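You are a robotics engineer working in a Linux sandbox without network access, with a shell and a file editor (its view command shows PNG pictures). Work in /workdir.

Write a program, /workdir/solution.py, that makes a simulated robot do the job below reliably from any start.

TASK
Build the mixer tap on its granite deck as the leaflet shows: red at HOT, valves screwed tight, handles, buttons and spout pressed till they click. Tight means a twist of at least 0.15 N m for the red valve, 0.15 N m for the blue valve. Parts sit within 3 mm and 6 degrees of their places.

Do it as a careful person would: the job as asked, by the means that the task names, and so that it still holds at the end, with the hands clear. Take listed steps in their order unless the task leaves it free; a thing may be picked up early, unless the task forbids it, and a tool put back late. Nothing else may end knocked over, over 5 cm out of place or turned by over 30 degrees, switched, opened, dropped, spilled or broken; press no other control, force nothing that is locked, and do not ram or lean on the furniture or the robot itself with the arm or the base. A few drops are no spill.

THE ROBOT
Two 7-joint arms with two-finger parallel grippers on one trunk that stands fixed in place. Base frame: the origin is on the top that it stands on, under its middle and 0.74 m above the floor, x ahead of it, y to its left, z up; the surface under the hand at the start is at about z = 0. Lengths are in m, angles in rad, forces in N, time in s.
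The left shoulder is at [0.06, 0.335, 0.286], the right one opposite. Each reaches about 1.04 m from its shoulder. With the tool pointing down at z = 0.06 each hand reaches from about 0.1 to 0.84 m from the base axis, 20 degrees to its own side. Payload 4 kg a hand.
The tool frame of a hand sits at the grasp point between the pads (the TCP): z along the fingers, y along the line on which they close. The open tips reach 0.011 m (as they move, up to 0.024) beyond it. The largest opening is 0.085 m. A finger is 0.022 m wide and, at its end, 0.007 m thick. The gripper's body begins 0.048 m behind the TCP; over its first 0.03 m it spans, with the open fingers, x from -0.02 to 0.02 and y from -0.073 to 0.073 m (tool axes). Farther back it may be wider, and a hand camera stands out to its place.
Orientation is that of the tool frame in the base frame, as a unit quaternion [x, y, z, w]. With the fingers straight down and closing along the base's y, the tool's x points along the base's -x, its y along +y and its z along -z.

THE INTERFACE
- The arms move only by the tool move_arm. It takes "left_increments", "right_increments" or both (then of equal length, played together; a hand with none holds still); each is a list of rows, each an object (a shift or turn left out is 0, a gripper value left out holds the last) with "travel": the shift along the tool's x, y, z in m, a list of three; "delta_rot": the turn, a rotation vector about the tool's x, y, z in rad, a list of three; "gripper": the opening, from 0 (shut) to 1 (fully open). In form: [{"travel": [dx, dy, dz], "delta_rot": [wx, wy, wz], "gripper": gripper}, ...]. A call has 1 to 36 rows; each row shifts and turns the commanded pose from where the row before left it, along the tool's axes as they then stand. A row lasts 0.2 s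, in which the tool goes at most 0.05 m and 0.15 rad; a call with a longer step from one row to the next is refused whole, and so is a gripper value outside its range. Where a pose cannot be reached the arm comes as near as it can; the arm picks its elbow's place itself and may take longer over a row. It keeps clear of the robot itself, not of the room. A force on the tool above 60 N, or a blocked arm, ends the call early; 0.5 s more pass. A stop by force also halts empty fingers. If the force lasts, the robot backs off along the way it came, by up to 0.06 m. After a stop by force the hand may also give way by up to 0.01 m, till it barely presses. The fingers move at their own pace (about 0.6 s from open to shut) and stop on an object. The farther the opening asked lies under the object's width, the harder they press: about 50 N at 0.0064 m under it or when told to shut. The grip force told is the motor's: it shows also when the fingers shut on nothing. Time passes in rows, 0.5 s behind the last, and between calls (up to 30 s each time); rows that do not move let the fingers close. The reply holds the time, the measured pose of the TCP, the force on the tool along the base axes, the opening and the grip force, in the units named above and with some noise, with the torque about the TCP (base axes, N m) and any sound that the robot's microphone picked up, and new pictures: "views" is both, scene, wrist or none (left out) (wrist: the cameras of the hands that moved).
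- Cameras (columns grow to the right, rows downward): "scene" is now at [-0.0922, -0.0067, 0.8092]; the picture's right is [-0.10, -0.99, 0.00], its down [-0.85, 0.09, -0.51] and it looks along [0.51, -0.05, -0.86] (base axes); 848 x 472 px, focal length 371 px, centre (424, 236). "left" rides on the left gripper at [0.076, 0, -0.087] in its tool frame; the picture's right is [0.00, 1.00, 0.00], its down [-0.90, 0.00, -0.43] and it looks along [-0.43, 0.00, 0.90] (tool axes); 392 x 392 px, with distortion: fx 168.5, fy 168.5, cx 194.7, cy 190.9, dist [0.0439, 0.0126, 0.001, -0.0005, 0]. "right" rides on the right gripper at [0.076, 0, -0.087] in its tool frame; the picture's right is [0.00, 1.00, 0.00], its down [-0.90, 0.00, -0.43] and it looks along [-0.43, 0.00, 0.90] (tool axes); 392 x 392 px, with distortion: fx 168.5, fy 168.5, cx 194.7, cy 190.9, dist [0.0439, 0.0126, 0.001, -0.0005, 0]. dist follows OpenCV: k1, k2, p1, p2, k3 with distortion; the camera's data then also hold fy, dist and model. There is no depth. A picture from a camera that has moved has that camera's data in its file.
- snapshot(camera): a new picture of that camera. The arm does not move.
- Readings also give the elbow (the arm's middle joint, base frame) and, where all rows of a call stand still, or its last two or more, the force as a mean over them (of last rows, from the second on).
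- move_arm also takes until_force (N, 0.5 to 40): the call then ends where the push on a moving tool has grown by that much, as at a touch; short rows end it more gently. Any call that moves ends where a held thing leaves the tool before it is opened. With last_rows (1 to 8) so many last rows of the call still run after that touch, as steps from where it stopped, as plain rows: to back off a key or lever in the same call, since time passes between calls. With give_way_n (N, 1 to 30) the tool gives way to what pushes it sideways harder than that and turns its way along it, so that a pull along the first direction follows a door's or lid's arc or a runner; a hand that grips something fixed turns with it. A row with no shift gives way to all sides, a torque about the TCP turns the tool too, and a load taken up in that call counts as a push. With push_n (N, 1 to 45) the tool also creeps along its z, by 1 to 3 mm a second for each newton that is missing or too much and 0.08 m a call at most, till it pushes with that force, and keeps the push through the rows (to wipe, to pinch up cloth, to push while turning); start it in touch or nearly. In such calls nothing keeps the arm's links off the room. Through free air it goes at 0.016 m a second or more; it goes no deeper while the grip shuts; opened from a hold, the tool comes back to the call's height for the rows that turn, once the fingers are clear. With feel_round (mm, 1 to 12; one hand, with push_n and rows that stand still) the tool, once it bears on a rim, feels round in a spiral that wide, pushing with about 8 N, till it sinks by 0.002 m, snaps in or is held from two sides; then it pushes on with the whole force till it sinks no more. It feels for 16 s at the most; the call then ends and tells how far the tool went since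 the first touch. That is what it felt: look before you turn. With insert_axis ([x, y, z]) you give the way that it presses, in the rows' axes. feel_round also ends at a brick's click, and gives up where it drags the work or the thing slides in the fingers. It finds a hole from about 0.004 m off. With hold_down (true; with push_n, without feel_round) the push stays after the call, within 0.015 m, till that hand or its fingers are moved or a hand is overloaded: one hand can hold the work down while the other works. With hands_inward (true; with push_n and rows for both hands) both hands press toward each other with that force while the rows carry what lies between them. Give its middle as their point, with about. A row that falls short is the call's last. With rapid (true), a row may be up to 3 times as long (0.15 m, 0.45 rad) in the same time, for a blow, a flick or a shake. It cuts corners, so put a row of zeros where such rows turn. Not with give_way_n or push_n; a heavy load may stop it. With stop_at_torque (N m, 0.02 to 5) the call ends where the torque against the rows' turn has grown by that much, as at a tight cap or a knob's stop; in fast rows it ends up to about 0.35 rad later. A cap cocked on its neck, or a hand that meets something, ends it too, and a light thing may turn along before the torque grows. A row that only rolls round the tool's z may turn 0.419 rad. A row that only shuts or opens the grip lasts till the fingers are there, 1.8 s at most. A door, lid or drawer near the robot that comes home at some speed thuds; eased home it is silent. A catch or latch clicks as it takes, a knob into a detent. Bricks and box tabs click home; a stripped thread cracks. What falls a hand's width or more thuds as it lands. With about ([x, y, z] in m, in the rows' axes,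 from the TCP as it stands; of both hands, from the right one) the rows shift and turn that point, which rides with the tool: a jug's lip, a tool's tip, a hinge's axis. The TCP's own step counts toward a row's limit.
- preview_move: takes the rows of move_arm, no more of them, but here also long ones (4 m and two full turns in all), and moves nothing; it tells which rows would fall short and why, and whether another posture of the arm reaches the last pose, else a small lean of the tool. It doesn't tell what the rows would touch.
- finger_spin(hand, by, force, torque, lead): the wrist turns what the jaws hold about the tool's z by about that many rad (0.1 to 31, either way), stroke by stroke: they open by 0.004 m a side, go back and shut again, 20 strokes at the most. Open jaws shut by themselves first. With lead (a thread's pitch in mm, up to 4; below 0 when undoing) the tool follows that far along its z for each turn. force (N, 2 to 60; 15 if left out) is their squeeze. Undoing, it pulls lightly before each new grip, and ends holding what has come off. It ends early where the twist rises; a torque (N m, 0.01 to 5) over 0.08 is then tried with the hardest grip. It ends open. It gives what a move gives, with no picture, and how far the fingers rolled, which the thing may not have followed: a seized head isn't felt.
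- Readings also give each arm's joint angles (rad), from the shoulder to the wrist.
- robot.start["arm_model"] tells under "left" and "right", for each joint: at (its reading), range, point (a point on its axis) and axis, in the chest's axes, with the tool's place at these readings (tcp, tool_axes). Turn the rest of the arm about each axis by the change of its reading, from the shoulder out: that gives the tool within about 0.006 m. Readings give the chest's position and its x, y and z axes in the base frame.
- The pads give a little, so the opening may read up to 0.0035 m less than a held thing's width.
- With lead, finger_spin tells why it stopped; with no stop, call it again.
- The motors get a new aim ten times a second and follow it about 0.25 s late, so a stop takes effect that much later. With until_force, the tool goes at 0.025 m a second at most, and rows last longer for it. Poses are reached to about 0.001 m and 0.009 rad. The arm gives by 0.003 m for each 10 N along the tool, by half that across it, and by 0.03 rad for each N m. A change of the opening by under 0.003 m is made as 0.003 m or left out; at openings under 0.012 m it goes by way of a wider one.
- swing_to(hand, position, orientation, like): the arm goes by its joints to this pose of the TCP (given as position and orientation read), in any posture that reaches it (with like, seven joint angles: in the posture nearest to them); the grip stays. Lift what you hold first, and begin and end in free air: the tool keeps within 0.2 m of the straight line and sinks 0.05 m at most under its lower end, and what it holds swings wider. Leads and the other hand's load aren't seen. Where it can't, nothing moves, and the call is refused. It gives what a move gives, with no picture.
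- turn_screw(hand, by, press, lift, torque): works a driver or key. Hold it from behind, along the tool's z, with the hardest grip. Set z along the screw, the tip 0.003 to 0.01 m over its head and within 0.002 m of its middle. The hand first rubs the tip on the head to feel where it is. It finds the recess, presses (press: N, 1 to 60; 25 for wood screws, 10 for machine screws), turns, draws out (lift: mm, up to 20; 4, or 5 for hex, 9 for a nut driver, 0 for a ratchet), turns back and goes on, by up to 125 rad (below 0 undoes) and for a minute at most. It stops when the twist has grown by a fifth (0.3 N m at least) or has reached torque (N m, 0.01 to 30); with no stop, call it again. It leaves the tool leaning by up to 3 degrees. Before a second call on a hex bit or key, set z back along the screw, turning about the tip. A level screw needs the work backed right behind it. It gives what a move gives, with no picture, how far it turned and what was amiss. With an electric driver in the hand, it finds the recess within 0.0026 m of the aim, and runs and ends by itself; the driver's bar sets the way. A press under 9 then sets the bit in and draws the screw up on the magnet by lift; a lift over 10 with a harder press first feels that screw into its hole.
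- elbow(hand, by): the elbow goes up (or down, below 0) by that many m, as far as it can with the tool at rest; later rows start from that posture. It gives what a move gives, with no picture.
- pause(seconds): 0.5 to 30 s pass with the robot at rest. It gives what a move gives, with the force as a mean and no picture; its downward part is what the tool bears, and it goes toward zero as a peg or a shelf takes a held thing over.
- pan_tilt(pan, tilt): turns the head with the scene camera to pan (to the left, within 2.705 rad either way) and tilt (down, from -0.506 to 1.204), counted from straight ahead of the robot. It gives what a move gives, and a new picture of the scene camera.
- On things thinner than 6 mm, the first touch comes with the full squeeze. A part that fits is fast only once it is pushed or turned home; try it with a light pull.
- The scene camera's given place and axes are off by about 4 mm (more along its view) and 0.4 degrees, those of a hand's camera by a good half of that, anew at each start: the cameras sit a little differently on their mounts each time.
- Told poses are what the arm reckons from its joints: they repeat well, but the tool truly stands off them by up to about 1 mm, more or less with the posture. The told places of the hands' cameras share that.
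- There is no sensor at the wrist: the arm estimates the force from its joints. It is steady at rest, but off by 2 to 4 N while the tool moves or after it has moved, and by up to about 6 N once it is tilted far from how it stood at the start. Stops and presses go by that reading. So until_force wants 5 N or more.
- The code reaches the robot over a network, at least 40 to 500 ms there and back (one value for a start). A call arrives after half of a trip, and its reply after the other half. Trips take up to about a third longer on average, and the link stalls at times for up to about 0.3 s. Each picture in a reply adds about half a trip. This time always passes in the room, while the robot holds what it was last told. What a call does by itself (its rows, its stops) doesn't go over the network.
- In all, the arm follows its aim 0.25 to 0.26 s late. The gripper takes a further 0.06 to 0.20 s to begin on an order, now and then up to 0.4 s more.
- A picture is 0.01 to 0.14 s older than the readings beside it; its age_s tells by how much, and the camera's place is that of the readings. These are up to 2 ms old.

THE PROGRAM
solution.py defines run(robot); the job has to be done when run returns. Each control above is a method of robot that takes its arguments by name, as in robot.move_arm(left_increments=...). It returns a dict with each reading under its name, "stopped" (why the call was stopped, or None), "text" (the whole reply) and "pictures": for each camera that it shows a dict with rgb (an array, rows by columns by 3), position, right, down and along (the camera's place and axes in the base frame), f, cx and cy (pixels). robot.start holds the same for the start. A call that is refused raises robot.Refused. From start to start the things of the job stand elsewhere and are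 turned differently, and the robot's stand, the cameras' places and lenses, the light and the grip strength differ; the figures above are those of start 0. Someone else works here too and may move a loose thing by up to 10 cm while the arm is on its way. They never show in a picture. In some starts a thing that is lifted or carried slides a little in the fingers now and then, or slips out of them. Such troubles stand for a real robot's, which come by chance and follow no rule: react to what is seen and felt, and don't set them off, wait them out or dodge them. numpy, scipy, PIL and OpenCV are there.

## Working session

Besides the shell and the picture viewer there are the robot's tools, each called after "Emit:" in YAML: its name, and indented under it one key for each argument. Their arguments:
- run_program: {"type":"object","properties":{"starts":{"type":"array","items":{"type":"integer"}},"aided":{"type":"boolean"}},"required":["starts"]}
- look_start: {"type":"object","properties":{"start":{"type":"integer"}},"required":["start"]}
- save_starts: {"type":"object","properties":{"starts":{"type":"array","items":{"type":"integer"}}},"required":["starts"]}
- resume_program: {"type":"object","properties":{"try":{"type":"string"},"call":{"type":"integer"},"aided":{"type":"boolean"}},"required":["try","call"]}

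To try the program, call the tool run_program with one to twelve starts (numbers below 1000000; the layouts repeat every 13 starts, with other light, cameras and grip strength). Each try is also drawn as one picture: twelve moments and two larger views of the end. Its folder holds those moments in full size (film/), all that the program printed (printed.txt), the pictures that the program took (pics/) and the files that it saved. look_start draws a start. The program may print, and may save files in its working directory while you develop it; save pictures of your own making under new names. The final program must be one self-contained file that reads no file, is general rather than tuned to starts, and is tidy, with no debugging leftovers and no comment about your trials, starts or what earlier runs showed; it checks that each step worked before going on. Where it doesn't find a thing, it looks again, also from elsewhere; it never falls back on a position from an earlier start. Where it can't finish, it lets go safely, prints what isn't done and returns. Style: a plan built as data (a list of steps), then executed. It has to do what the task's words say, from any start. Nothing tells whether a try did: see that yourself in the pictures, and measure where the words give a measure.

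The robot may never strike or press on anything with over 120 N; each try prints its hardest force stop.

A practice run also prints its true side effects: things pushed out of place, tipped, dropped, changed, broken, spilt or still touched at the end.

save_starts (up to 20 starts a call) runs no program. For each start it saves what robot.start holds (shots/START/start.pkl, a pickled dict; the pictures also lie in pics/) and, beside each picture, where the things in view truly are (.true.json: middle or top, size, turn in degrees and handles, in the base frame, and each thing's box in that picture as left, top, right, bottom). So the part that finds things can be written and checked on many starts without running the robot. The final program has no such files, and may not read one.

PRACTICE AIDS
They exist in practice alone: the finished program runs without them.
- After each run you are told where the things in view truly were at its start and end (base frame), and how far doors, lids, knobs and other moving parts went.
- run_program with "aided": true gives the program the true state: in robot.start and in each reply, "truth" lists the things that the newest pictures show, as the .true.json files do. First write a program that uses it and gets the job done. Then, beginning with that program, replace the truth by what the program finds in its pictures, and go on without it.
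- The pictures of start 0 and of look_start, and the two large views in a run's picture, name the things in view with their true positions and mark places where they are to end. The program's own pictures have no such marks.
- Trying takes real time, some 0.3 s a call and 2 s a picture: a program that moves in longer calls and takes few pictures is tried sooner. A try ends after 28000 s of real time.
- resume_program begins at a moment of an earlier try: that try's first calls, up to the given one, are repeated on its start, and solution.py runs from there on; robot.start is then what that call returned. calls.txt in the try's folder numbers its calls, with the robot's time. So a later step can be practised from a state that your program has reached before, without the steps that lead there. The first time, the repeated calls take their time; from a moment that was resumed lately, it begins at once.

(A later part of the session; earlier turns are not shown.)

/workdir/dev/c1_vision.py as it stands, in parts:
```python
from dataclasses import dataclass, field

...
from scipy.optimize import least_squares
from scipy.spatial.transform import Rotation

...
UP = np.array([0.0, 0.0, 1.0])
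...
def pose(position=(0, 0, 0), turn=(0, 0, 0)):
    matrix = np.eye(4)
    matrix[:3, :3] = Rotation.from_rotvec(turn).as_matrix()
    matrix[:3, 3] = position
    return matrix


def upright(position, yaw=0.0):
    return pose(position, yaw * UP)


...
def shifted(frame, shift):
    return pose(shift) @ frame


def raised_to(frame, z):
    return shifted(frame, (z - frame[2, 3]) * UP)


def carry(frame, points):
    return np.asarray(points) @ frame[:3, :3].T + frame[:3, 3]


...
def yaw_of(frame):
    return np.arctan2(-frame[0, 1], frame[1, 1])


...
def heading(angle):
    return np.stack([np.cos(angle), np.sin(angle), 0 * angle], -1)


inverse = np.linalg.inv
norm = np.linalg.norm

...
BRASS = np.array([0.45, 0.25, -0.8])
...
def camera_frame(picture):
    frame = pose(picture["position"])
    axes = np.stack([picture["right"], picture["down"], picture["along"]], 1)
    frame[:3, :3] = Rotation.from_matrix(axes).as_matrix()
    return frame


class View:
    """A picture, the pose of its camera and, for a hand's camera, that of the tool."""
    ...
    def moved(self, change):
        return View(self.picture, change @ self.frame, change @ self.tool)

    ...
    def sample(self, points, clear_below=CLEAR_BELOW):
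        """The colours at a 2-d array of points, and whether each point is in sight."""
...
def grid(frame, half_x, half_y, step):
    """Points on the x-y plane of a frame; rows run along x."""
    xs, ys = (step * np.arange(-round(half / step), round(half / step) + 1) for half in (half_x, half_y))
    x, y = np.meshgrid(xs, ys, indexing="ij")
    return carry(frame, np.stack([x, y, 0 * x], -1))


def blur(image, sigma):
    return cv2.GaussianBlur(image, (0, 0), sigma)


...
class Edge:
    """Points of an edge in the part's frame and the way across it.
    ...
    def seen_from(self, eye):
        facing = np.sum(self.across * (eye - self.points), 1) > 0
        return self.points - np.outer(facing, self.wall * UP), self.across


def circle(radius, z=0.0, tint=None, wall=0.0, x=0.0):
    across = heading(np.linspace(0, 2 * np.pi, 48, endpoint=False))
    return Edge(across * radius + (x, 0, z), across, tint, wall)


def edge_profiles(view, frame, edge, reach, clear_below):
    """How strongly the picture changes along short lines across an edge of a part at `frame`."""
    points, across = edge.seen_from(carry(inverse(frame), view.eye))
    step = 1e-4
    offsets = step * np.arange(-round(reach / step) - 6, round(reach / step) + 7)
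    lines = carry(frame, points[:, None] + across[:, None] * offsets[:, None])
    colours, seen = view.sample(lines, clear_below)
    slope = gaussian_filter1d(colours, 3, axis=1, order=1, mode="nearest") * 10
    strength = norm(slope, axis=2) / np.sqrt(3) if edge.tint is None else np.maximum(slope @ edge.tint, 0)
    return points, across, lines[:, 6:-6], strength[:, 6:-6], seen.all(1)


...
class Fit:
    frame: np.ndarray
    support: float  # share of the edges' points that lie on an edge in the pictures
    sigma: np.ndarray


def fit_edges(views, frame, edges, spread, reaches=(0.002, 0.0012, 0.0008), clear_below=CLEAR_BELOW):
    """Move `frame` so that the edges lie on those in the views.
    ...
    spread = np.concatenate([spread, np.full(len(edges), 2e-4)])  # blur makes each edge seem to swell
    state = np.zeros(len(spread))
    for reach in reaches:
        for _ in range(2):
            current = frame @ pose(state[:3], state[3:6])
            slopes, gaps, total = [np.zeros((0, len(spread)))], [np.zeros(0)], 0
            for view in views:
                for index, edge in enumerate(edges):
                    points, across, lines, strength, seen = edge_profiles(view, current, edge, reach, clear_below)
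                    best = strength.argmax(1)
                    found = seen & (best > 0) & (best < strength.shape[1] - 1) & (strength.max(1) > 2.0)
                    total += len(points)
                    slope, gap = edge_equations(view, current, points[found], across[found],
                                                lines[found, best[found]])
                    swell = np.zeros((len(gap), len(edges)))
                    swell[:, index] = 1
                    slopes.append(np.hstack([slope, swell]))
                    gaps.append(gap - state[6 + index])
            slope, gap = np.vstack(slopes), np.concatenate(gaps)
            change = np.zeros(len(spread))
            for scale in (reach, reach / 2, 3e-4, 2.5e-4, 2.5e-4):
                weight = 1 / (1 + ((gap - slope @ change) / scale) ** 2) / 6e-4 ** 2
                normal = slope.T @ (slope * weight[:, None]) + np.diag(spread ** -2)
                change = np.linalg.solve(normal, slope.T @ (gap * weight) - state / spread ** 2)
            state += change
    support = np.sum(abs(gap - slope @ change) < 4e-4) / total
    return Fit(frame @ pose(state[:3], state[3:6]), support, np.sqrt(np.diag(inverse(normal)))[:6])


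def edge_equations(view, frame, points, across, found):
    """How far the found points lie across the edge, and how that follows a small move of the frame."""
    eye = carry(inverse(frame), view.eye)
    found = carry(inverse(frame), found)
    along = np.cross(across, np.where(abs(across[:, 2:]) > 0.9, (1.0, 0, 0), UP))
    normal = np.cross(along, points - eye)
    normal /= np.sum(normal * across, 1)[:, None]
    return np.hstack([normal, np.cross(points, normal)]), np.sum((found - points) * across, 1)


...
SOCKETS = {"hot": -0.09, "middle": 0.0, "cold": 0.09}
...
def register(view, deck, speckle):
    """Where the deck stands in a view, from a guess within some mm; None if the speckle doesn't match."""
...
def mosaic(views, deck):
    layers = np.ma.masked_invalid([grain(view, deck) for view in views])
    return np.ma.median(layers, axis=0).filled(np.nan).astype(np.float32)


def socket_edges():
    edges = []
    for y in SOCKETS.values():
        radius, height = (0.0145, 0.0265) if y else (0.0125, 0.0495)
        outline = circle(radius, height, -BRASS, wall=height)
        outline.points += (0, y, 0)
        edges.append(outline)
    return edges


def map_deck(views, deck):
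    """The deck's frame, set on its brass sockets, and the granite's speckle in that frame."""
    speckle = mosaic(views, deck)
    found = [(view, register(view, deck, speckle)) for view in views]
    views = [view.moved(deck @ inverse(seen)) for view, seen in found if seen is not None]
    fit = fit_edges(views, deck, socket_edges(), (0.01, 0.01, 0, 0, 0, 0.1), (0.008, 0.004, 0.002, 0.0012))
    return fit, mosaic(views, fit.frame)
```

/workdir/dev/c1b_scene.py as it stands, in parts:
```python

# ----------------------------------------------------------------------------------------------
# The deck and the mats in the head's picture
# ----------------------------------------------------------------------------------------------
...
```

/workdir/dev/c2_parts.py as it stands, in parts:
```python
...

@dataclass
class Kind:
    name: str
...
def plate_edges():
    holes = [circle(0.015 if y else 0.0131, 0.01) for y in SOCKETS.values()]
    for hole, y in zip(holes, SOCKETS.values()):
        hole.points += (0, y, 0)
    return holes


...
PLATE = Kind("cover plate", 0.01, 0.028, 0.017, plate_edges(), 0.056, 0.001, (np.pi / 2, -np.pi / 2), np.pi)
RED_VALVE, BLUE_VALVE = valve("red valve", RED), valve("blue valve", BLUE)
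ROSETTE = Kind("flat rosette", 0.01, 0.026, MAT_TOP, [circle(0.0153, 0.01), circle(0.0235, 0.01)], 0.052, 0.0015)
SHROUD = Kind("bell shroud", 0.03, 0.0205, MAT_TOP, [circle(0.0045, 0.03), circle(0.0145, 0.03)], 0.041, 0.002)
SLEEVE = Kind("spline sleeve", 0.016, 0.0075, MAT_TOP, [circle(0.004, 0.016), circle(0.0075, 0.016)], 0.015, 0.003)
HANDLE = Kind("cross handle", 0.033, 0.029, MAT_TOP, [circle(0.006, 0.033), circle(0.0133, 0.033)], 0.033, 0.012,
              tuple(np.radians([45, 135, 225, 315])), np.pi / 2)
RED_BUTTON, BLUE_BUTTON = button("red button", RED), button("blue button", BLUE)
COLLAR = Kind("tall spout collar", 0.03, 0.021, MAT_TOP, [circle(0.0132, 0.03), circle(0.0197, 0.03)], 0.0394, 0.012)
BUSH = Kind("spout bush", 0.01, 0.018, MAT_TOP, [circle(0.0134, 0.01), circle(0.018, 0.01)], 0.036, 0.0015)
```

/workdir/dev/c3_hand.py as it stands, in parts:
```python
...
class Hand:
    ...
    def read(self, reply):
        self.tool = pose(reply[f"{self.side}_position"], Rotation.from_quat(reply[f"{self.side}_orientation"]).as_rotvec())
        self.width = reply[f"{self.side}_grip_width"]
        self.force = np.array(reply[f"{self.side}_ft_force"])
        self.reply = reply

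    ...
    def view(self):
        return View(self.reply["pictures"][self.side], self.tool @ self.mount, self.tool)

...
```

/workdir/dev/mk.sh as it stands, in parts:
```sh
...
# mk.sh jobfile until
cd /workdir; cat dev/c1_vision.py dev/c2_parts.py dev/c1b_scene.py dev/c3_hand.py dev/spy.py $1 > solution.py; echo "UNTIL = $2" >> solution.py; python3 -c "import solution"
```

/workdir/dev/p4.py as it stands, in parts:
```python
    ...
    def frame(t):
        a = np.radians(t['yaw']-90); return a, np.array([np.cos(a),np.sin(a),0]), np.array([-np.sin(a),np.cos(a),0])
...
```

View /workdir/v/a.png

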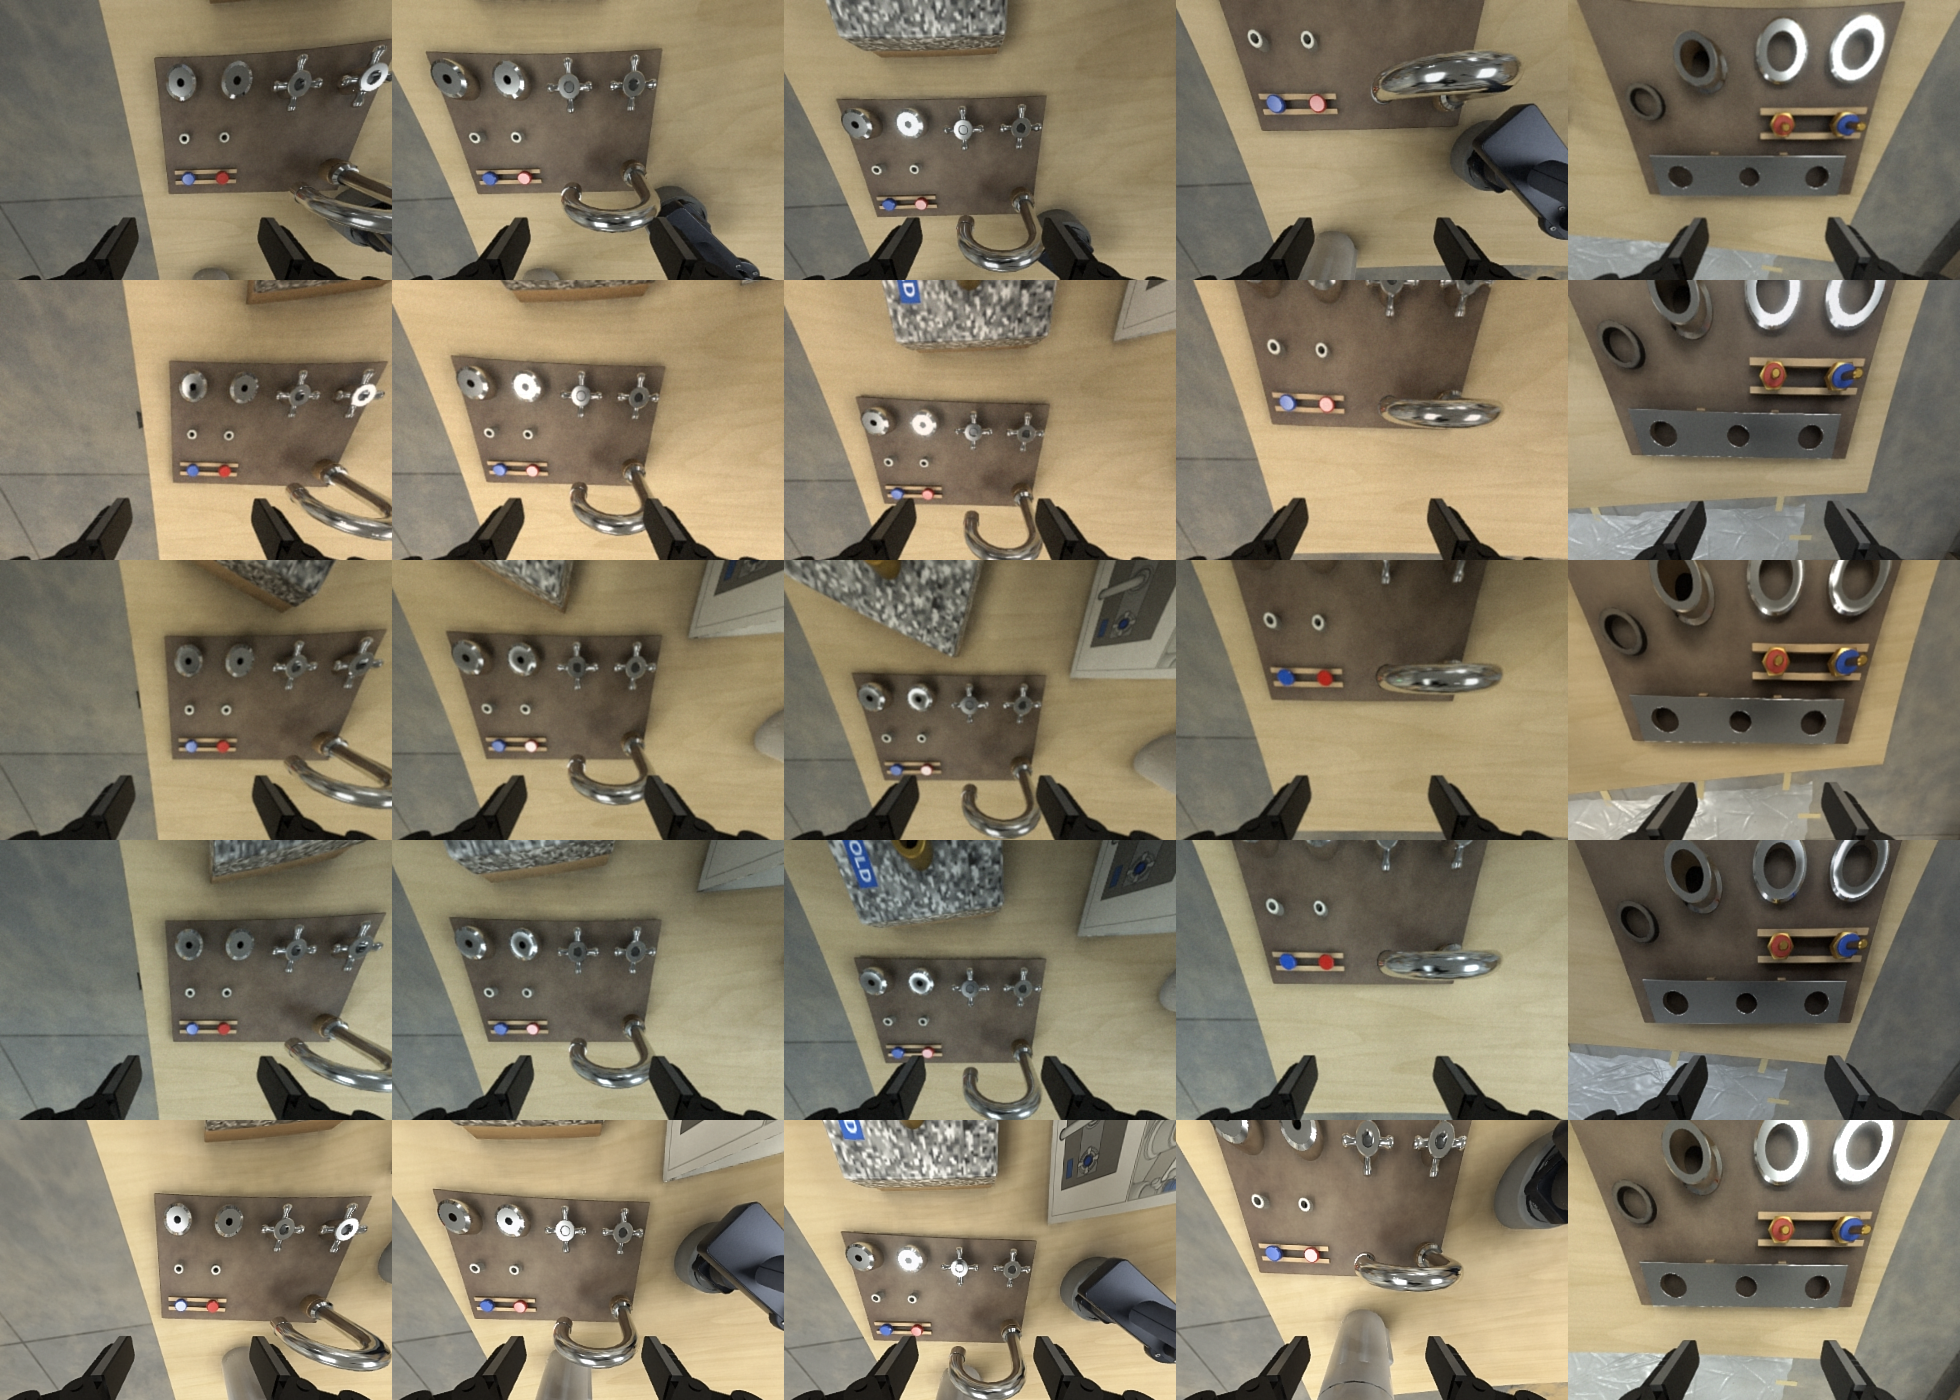

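```bash
cd /workdir; for s in 1 6; do grep -B2 -A1 '>>' runs/013_start$s/trace.txt | sed -E 's/F \[.* J/J/' | cut -c1-160; done; grep -h 'short by' runs/013_start*/printed.txt | head -3; python3 - <<'E'
import pickle
for s in (1,6):
    L=pickle.load(open(f'runs/013_start{s}/log.pkl','rb'))
    print([t for l in L for t in l['read']['truth'] if 'swan' in t['name']][:1])
E
```

```text
7 24.6 L 4   [ 371.7 -118.9  152.5] yaw 135.0 tilt [-0.3  4.5] J [0.8, 0.7, -0.3, 1.4, 0.2, 1.1, -0.3] pic2 
8 27.1 L 5   [ 492.2 -239.3  152.2] yaw 134.9 tilt [ 2.9 -3.4] J [0.9, 1.3, -0.2, 0.0, 0.2, 1.8, -0.1] pic3 
      >> left hand out of reach, approached as far as the arm can: row 4 (row 4: joint 4 at its end (1 is at the should
9 29.3 L 5   [ 427.9 -175.9  152.8] yaw 106.5 tilt [ 5.6 -9.2] J [0.8, 0.9, -0.4, 1.0, 0.3, 1.3, 0.2] pic4 
19 59.0 L 3   [173.  104.8 210.3] yaw 125.7 tilt [-2.7 -0.9] J [0.3, 0.0, -0.8, 2.2, 0.0, 0.9, -0.2] pic14 
20 60.8 L 5   [114.4 228.4 210.3] yaw 125.7 tilt [-12.3  19.8] J [0.3, -0.4, -0.4, 2.5, -0.2, 1.1, 0.3] pic15 
      >> left hand out of reach, approached as far as the arm can: row 4 (row 4: the arm would meet the robot's body; s
21 62.6 L 4   [113.1 230.1 381.7] yaw 125.7 tilt [-9.6 20.7] J [0.4, -0.5, -0.3, 1.9, -0.1, 1.7, 0.3]  
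[]
[]
```

```bash
cd /workdir; python3 - <<'E'
import pickle,cv2,numpy as np
def crop(l,x0,y0,w,h,k):
    im=l['pic']['rgb'][y0:y0+h,x0:x0+w,::-1]; im=(255*(im/255.)**0.8).astype(np.uint8)
    return cv2.resize(im,None,fx=k,fy=k,interpolation=cv2.INTER_CUBIC)
A=pickle.load(open('runs/004_start3/log.pkl','rb'))
B=[l for l in pickle.load(open('runs/013_start6/log.pkl','rb')) if l['tag'] in('survey','spout')]
C=[l for l in pickle.load(open('runs/013_start1/log.pkl','rb')) if l['tag'] in('survey','spout')]
cv2.imwrite('v/a.png',np.hstack([crop(A[33],140,110,130,150,5),crop(B[3],150,125,130,150,5),crop(C[2],155,120,130,150,5)]))
E
```

```text
(no output)
```

View /workdir/v/a.png

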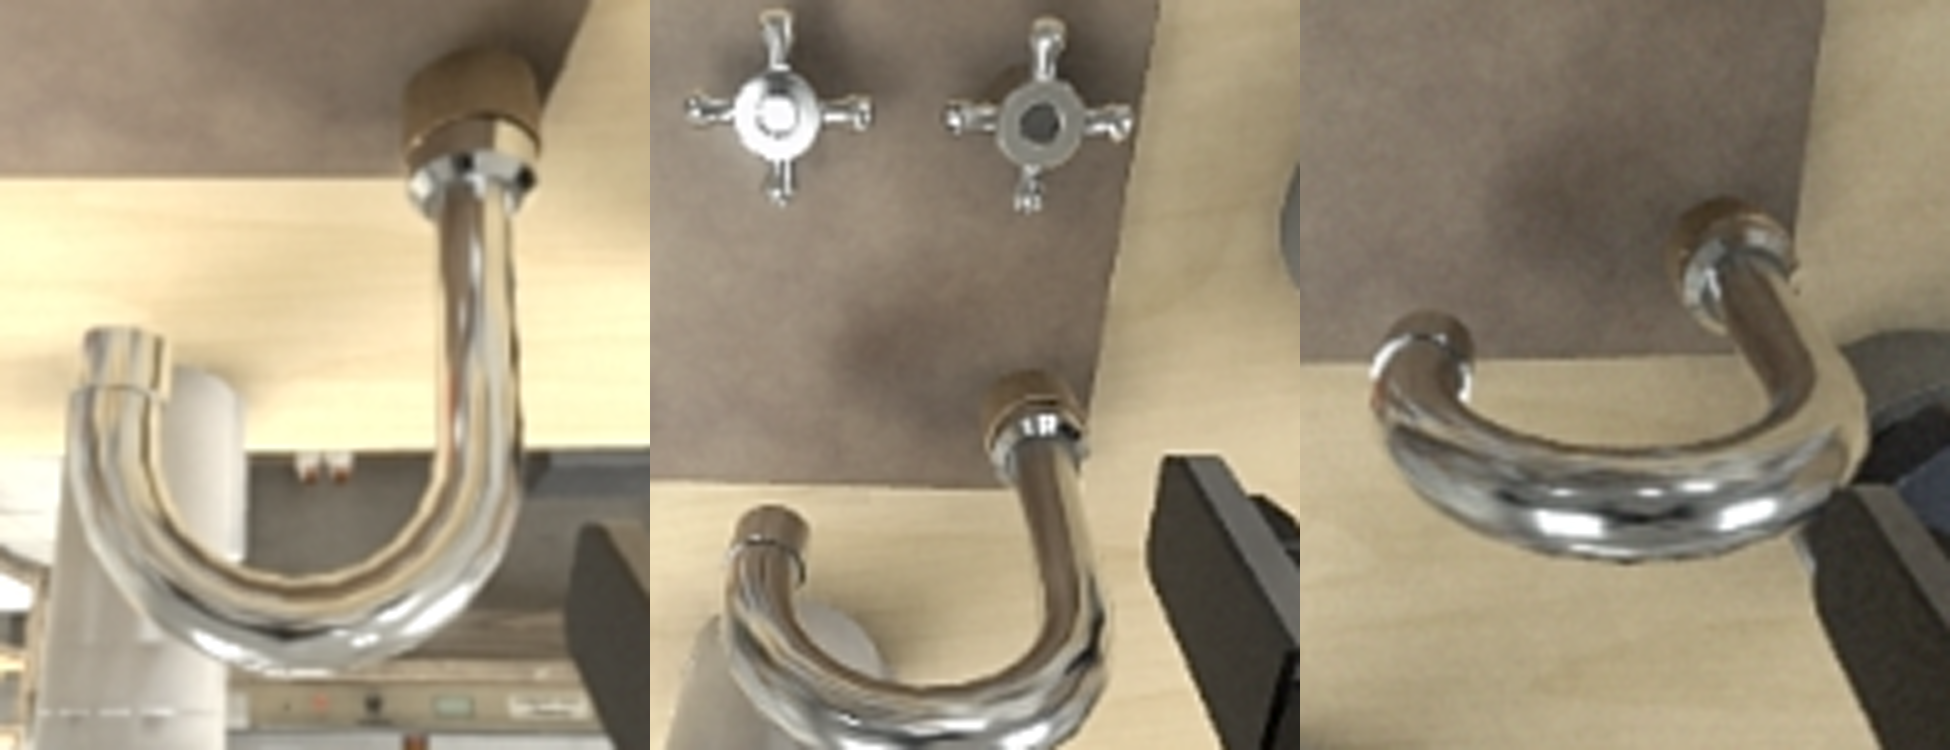

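```bash
cd /workdir; python3 - <<'E'
s=open('dev/c1_vision.py').read()
s=s.replace('''        facing = np.sum(self.across * (eye - self.points), 1) > 0
        return self.points - np.outer(facing, self.wall * UP), self.across


def circle(radius, z=0.0, tint=None, wall=0.0, x=0.0):
    across = heading(np.linspace(0, 2 * np.pi, 48, endpoint=False))
    return Edge(across * radius + (x, 0, z), across, tint, wall)
''','''        """The points, the way across, and the normals of the planes of sight through the edge."""
        facing = np.sum(self.across * (eye - self.points), 1) > 0
        points = self.points - np.outer(facing, self.wall * UP)
        normals = np.cross(np.cross(self.across, UP), points - eye)
        return points, self.across, normals / np.sum(normals * self.across, 1)[:, None]


@dataclass
class Tube:
    """Points on the middle line of a tube; its two outlines are what is seen."""
    points: np.ndarray
    radius: float
    tint = None

    def seen_from(self, eye):
        along = unit(np.gradient(self.points, axis=0))
        side = np.cross(along, eye - self.points)
        lift = self.radius / norm(side, axis=1, keepdims=True)
        side = unit(side)
        toward = np.cross(side, along)
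        across = np.vstack([toward * lift + sign * side * np.sqrt(np.maximum(1 - lift ** 2, 0)) for sign in (1, -1)])
        return np.vstack([self.points] * 2) + self.radius * across, across, across


def circle(radius, z=0.0, tint=None, wall=0.0, y=0.0):
    across = heading(np.linspace(0, 2 * np.pi, 48, endpoint=False))
    return Edge(across * radius + (0, y, z), across, tint, wall)
''')
a=s.index("def edge_profiles"); b=s.index("@dataclass\nclass Fit")
s=s[:a]+'''def measure_edge(view, frame, edge, reach, clear_below):
    """How far the strongest change in the picture lies across an edge of a part at `frame`.

    Gives those gaps, how they follow a small move of the frame, and the number of points in sight.
    """
    points, across, normals = edge.seen_from(carry(inverse(frame), view.eye))
    step = 1e-4
    offsets = step * np.arange(-round(reach / step) - 6, round(reach / step) + 7)
    colours, seen = view.sample(carry(frame, points[:, None] + across[:, None] * offsets[:, None]), clear_below)
    slope = gaussian_filter1d(colours, 3, axis=1, order=1, mode="nearest")[:, 6:-6] * 10
    strength = norm(slope, axis=2) / np.sqrt(3) if edge.tint is None else np.maximum(slope @ edge.tint, 0)
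    best, seen = strength.argmax(1), seen.all(1)
    found = seen & (best > 0) & (best < strength.shape[1] - 1) & (strength.max(1) > 2.0)
    return offsets[6:-6][best[found]], np.hstack([normals, np.cross(points, normals)])[found], seen.sum()


'''+s[b:]
s=s.replace('''                    points, across, lines, strength, seen = edge_profiles(view, current, edge, reach, clear_below)
                    best = strength.argmax(1)
                    found = seen & (best > 0) & (best < strength.shape[1] - 1) & (strength.max(1) > 2.0)
                    total += len(points)
                    slope, gap = edge_equations(view, current, points[found], across[found],
                                                lines[found, best[found]])
''','''                    gap, slope, in_sight = measure_edge(view, current, edge, reach, clear_below)
                    total += in_sight
''')
s=s.replace("< 4e-4) / total","< 4e-4) / max(total, 30)").replace("share of the edges' points that lie","share of the edges' points in sight that lie")
a=s.index("def edge_equations"); b=s.index("# ----------------------------------------------------------------------------------------------\n# The deck.")
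s=s[:a]+'''def ring_scores(views, frame, half, edges, step=0.00075):
    """Places on the x-y plane of `frame`, and how well level edges fit the views there (up to 1)."""
    scores = 0
    for edge in edges:
        points = grid(shifted(frame, edge.points[0, 2] * UP), *half, step)
        fields, sights = zip(*(edge_field(view, points, edge.tint) for view in views))
        field = np.sum(fields, 0) / np.maximum(np.sum(sights, 0), min(len(views), 1.5))
        cells = np.round(edge.points[:, :2] / step).astype(int)
        size = abs(cells).max()
        kernel = np.zeros((2 * size + 1, 2 * size + 1), complex)
        np.add.at(kernel, tuple((size - cells).T), (edge.across @ (1, -1j, 0)) ** (2 if edge.tint is None else 1))
        scores = scores + fftconvolve(field, kernel, "same").real / len(cells) / len(edges)
    return grid(frame, *half, step), scores


def edge_field(view, points, tint):
    """The way across the edges at a grid of points, as complex numbers that are long where an edge is clear."""
    colours, seen = view.sample(points)
    shades = blur(np.sqrt(np.maximum(colours, 0)), 0.8)
    if tint is None:
        slope = np.gradient(shades, axis=0) + 1j * np.gradient(shades, axis=1)
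        return seen * np.mean(slope ** 2, 2) / (np.mean(abs(slope) ** 2, 2) + 0.1 ** 2), seen
    slope = np.gradient(shades @ tint, axis=0) + 1j * np.gradient(shades @ tint, axis=1)
    return seen * slope / np.hypot(abs(slope), 0.15), seen


def peaks(points, scores, count, apart=0.012):
    """The best places, each with its score."""
    scores = scores.copy()
    for _ in range(count):
        best = np.unravel_index(scores.argmax(), scores.shape)
        yield points[best], scores[best]
        scores[norm(points - points[best], axis=-1) < apart] = -1


'''+s[b:]
s=s.replace("from scipy.spatial.transform","from scipy.signal import fftconvolve\nfrom scipy.spatial.transform").replace("from dataclasses import dataclass, field","from dataclasses import dataclass")
s=s.replace('''inverse = np.linalg.inv
''','''def unit(vectors):
    return vectors / np.maximum(norm(vectors, axis=-1, keepdims=True), 1e-12)


inverse = np.linalg.inv
''')
a=s.index("def socket_edges"); 
s=s[:a]+'''def socket_edges():
    sizes = [(0.0145, 0.0265, y) if y else (0.0125, 0.0495, y) for y in SOCKETS.values()]
    return [circle(radius, height, -BRASS, height, y) for radius, height, y in sizes]


def find_sockets(views, deck):
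    """The deck's frame from the mouths of its outer sockets, looked for near where they should be."""
    mouths = []
    for y in (SOCKETS["hot"], SOCKETS["cold"]):
        rims = [circle(0.0145, 0.0265, -BRASS), circle(0.009, 0.0265, BRASS)]
        points, scores = ring_scores(views, deck @ pose((0, y, 0)), (0.045, 0.045), rims)
        mouths.append(next(peaks(points, scores, 1))[0])
    x, y, _ = mouths[1] - mouths[0]
    return upright(np.mean(mouths, 0), np.arctan2(-x, y))


def map_deck(views, deck):
    """The deck's frame, set on its brass sockets, and the granite's speckle in that frame."""
    deck = find_sockets(views, deck)
    speckle = mosaic(views, deck)
    found = [(view, register(view, deck, speckle)) for view in views]
    views = [view.moved(deck @ inverse(seen)) for view, seen in found if seen is not None]
    fit = fit_edges(views, deck, socket_edges(), (0.003, 0.003, 0, 0, 0, 0.03), (0.003, 0.002, 0.0012))
    return fit, mosaic(views, fit.frame)
'''
open('dev/c1_vision.py','w').write(s)
s=open('dev/c2_parts.py').read()
s=s.replace('''    holes = [circle(0.015 if y else 0.0131, 0.01) for y in SOCKETS.values()]
    for hole, y in zip(holes, SOCKETS.values()):
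        hole.points += (0, y, 0)
    return holes
''','''    return [circle(0.015 if y else 0.0131, 0.01, y=y) for y in sorted(SOCKETS.values(), key=abs)]
''')
open('dev/c2_parts.py','w').write(s)
E
cat > dev/lib.py <<'E'
import sys,time,pickle,glob
exec(''.join(open('/workdir/dev/'+f).read() for f in ('c1_vision.py','c2_parts.py','c1b_scene.py')))
np.set_printoptions(precision=1,suppress=True,linewidth=200)
def toolf(l):
    h=l['cam']; return pose(l['read'][h+'_position'],Rotation.from_quat(l['read'][h+'_orientation']).as_rotvec())
def mkview(l,mount=None):
    T=toolf(l); return View(l['pic'],camera_frame(l['pic']) if mount is None else T@mount,T)
def mm(x): return np.round(np.asarray(x)*1000,1)
E
cat > dev/t_find.py <<'E'
exec(open('dev/lib.py').read())
KINDS=[PLATE,RED_VALVE,BLUE_VALVE,ROSETTE,COLLAR,BUSH,SHROUD,SLEEVE,HANDLE,RED_BUTTON,BLUE_BUTTON]
for d in sorted(glob.glob('runs/013*')):
    L=pickle.load(open(d+'/log.pkl','rb')); C=pickle.load(open(d+'/cal.pkl','rb')); T=L[0]['read']['truth']
    out={k.name:[] for k in KINDS}
    t=time.time()
    for h,mat in zip(('left','right'),C['mats']):
        V=[mkview(l,C[h]['mount']) for l in L if l['cam']==h and l['tag']=='cal']
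        fit,_=map_deck(V,C[h]['deck']); print(d[-7:],h,mm(fit.frame[:3,3]),round(np.degrees(yaw_of(fit.frame)),2),round(fit.support,2),end=' | ')
        V=[mkview(l,C[h]['mount']) for l in L if l['cam']==h and l['tag']=='survey']
        for k in KINDS:
            pts,sc=ring_scores(V,raised_to(mat,k.stored),(0.19,0.14),k.edges if k is not PLATE else k.edges[:1])
            for p,s in peaks(pts,sc,4):
                near=min(T,key=lambda t:norm(np.array(t['centre'][:2])-p[:2])); dist=norm(np.array(near['centre'][:2])-p[:2])
                out[k.name].append((s,near['name']==k.name and dist<0.003,near['name'].split()[-1][:5]+str(int(dist*1000))))
    print(round(time.time()-t,1))
    print('   ','; '.join(f"{k.split()[-1]} {min([s for s,ok,_ in v if ok]+[9]):.2f}/{max((s,n) for s,ok,n in v if not ok)[0]:.2f} {max((s,n) for s,ok,n in v if not ok)[1]}" for k,v in out.items()))
E
python3 dev/t_find.py
```

```text
_start1 left [ 441.1 -173.6   73.4] 44.05 0.71 | _start1 right [ 441.3 -173.5   72.7] 44.22 0.59 | 6.0
    plate 0.66/0.66 bush9; valve 0.92/0.56 butto3; valve 0.88/0.65 butto7; rosette 0.80/0.52 bush3; collar 0.78/0.47 shrou1; bush 0.69/0.53 roset3; shroud 0.81/0.40 handl1; sleeve 0.98/0.38 valve25; handle 0.66/0.53 shrou1; button 0.71/0.61 valve3; button 0.93/0.64 valve4
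start10 left [475.4  42.7  73.2] 2.55 0.63 | start10 right [475.7  41.8  73.3] 2.55 0.64 | 5.9
    plate 0.92/0.73 bush5; valve 0.94/0.54 butto4; valve 0.85/0.62 butto8; rosette 0.85/0.59 bush4; collar 0.83/0.49 shrou0; bush 0.73/0.55 roset3; shroud 0.75/0.49 handl1; sleeve 0.97/0.41 butto0; handle 0.61/0.52 shrou1; button 0.57/0.58 valve2; button 0.90/0.57 valve4
_start2 left [459.1   5.5  72.2] -21.29 0.53 | _start2 right [459.2   4.6  73.4] -21.45 0.62 | 6.0
    plate 0.85/0.72 bush6; valve 0.94/0.42 butto5; valve 0.87/0.60 butto8; rosette 0.78/0.59 bush3; collar 0.82/0.48 shrou2; bush 0.74/0.58 roset3; shroud 0.74/0.51 handl0; sleeve 0.96/0.44 butto1; handle 0.57/0.56 shrou2; button 9.00/0.59 valve1; button 0.86/0.60 valve4
_start5 left [475.1 100.   73.3] 6.89 0.64 | _start5 right [475.6  99.   73.5] 6.79 0.59 | 5.8
    plate 0.84/0.66 bush5; valve 0.94/0.53 butto5; valve 0.85/0.70 butto8; rosette 0.82/0.54 bush2; collar 0.89/0.54 shrou0; bush 0.76/0.56 roset3; shroud 0.75/0.43 handl1; sleeve 0.96/0.43 butto0; handle 0.62/0.61 shrou1; button 9.00/0.65 butto3; button 0.87/0.62 valve3
_start6 left [377.5 -69.9  73.2] 38.23 0.71 | _start6 right [377.5 -70.   72.8] 38.11 0.7 | 5.9
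    plate 0.82/0.65 roset2; valve 0.94/0.43 butto3; valve 0.86/0.59 butto7; rosette 0.83/0.56 bush4; collar 0.81/0.46 shrou1; bush 0.74/0.53 roset2; shroud 0.84/0.43 handl2; sleeve 0.97/0.38 butto1; handle 0.65/0.56 shrou1; button 9.00/0.52 valve4; button 0.83/0.57 valve7
```

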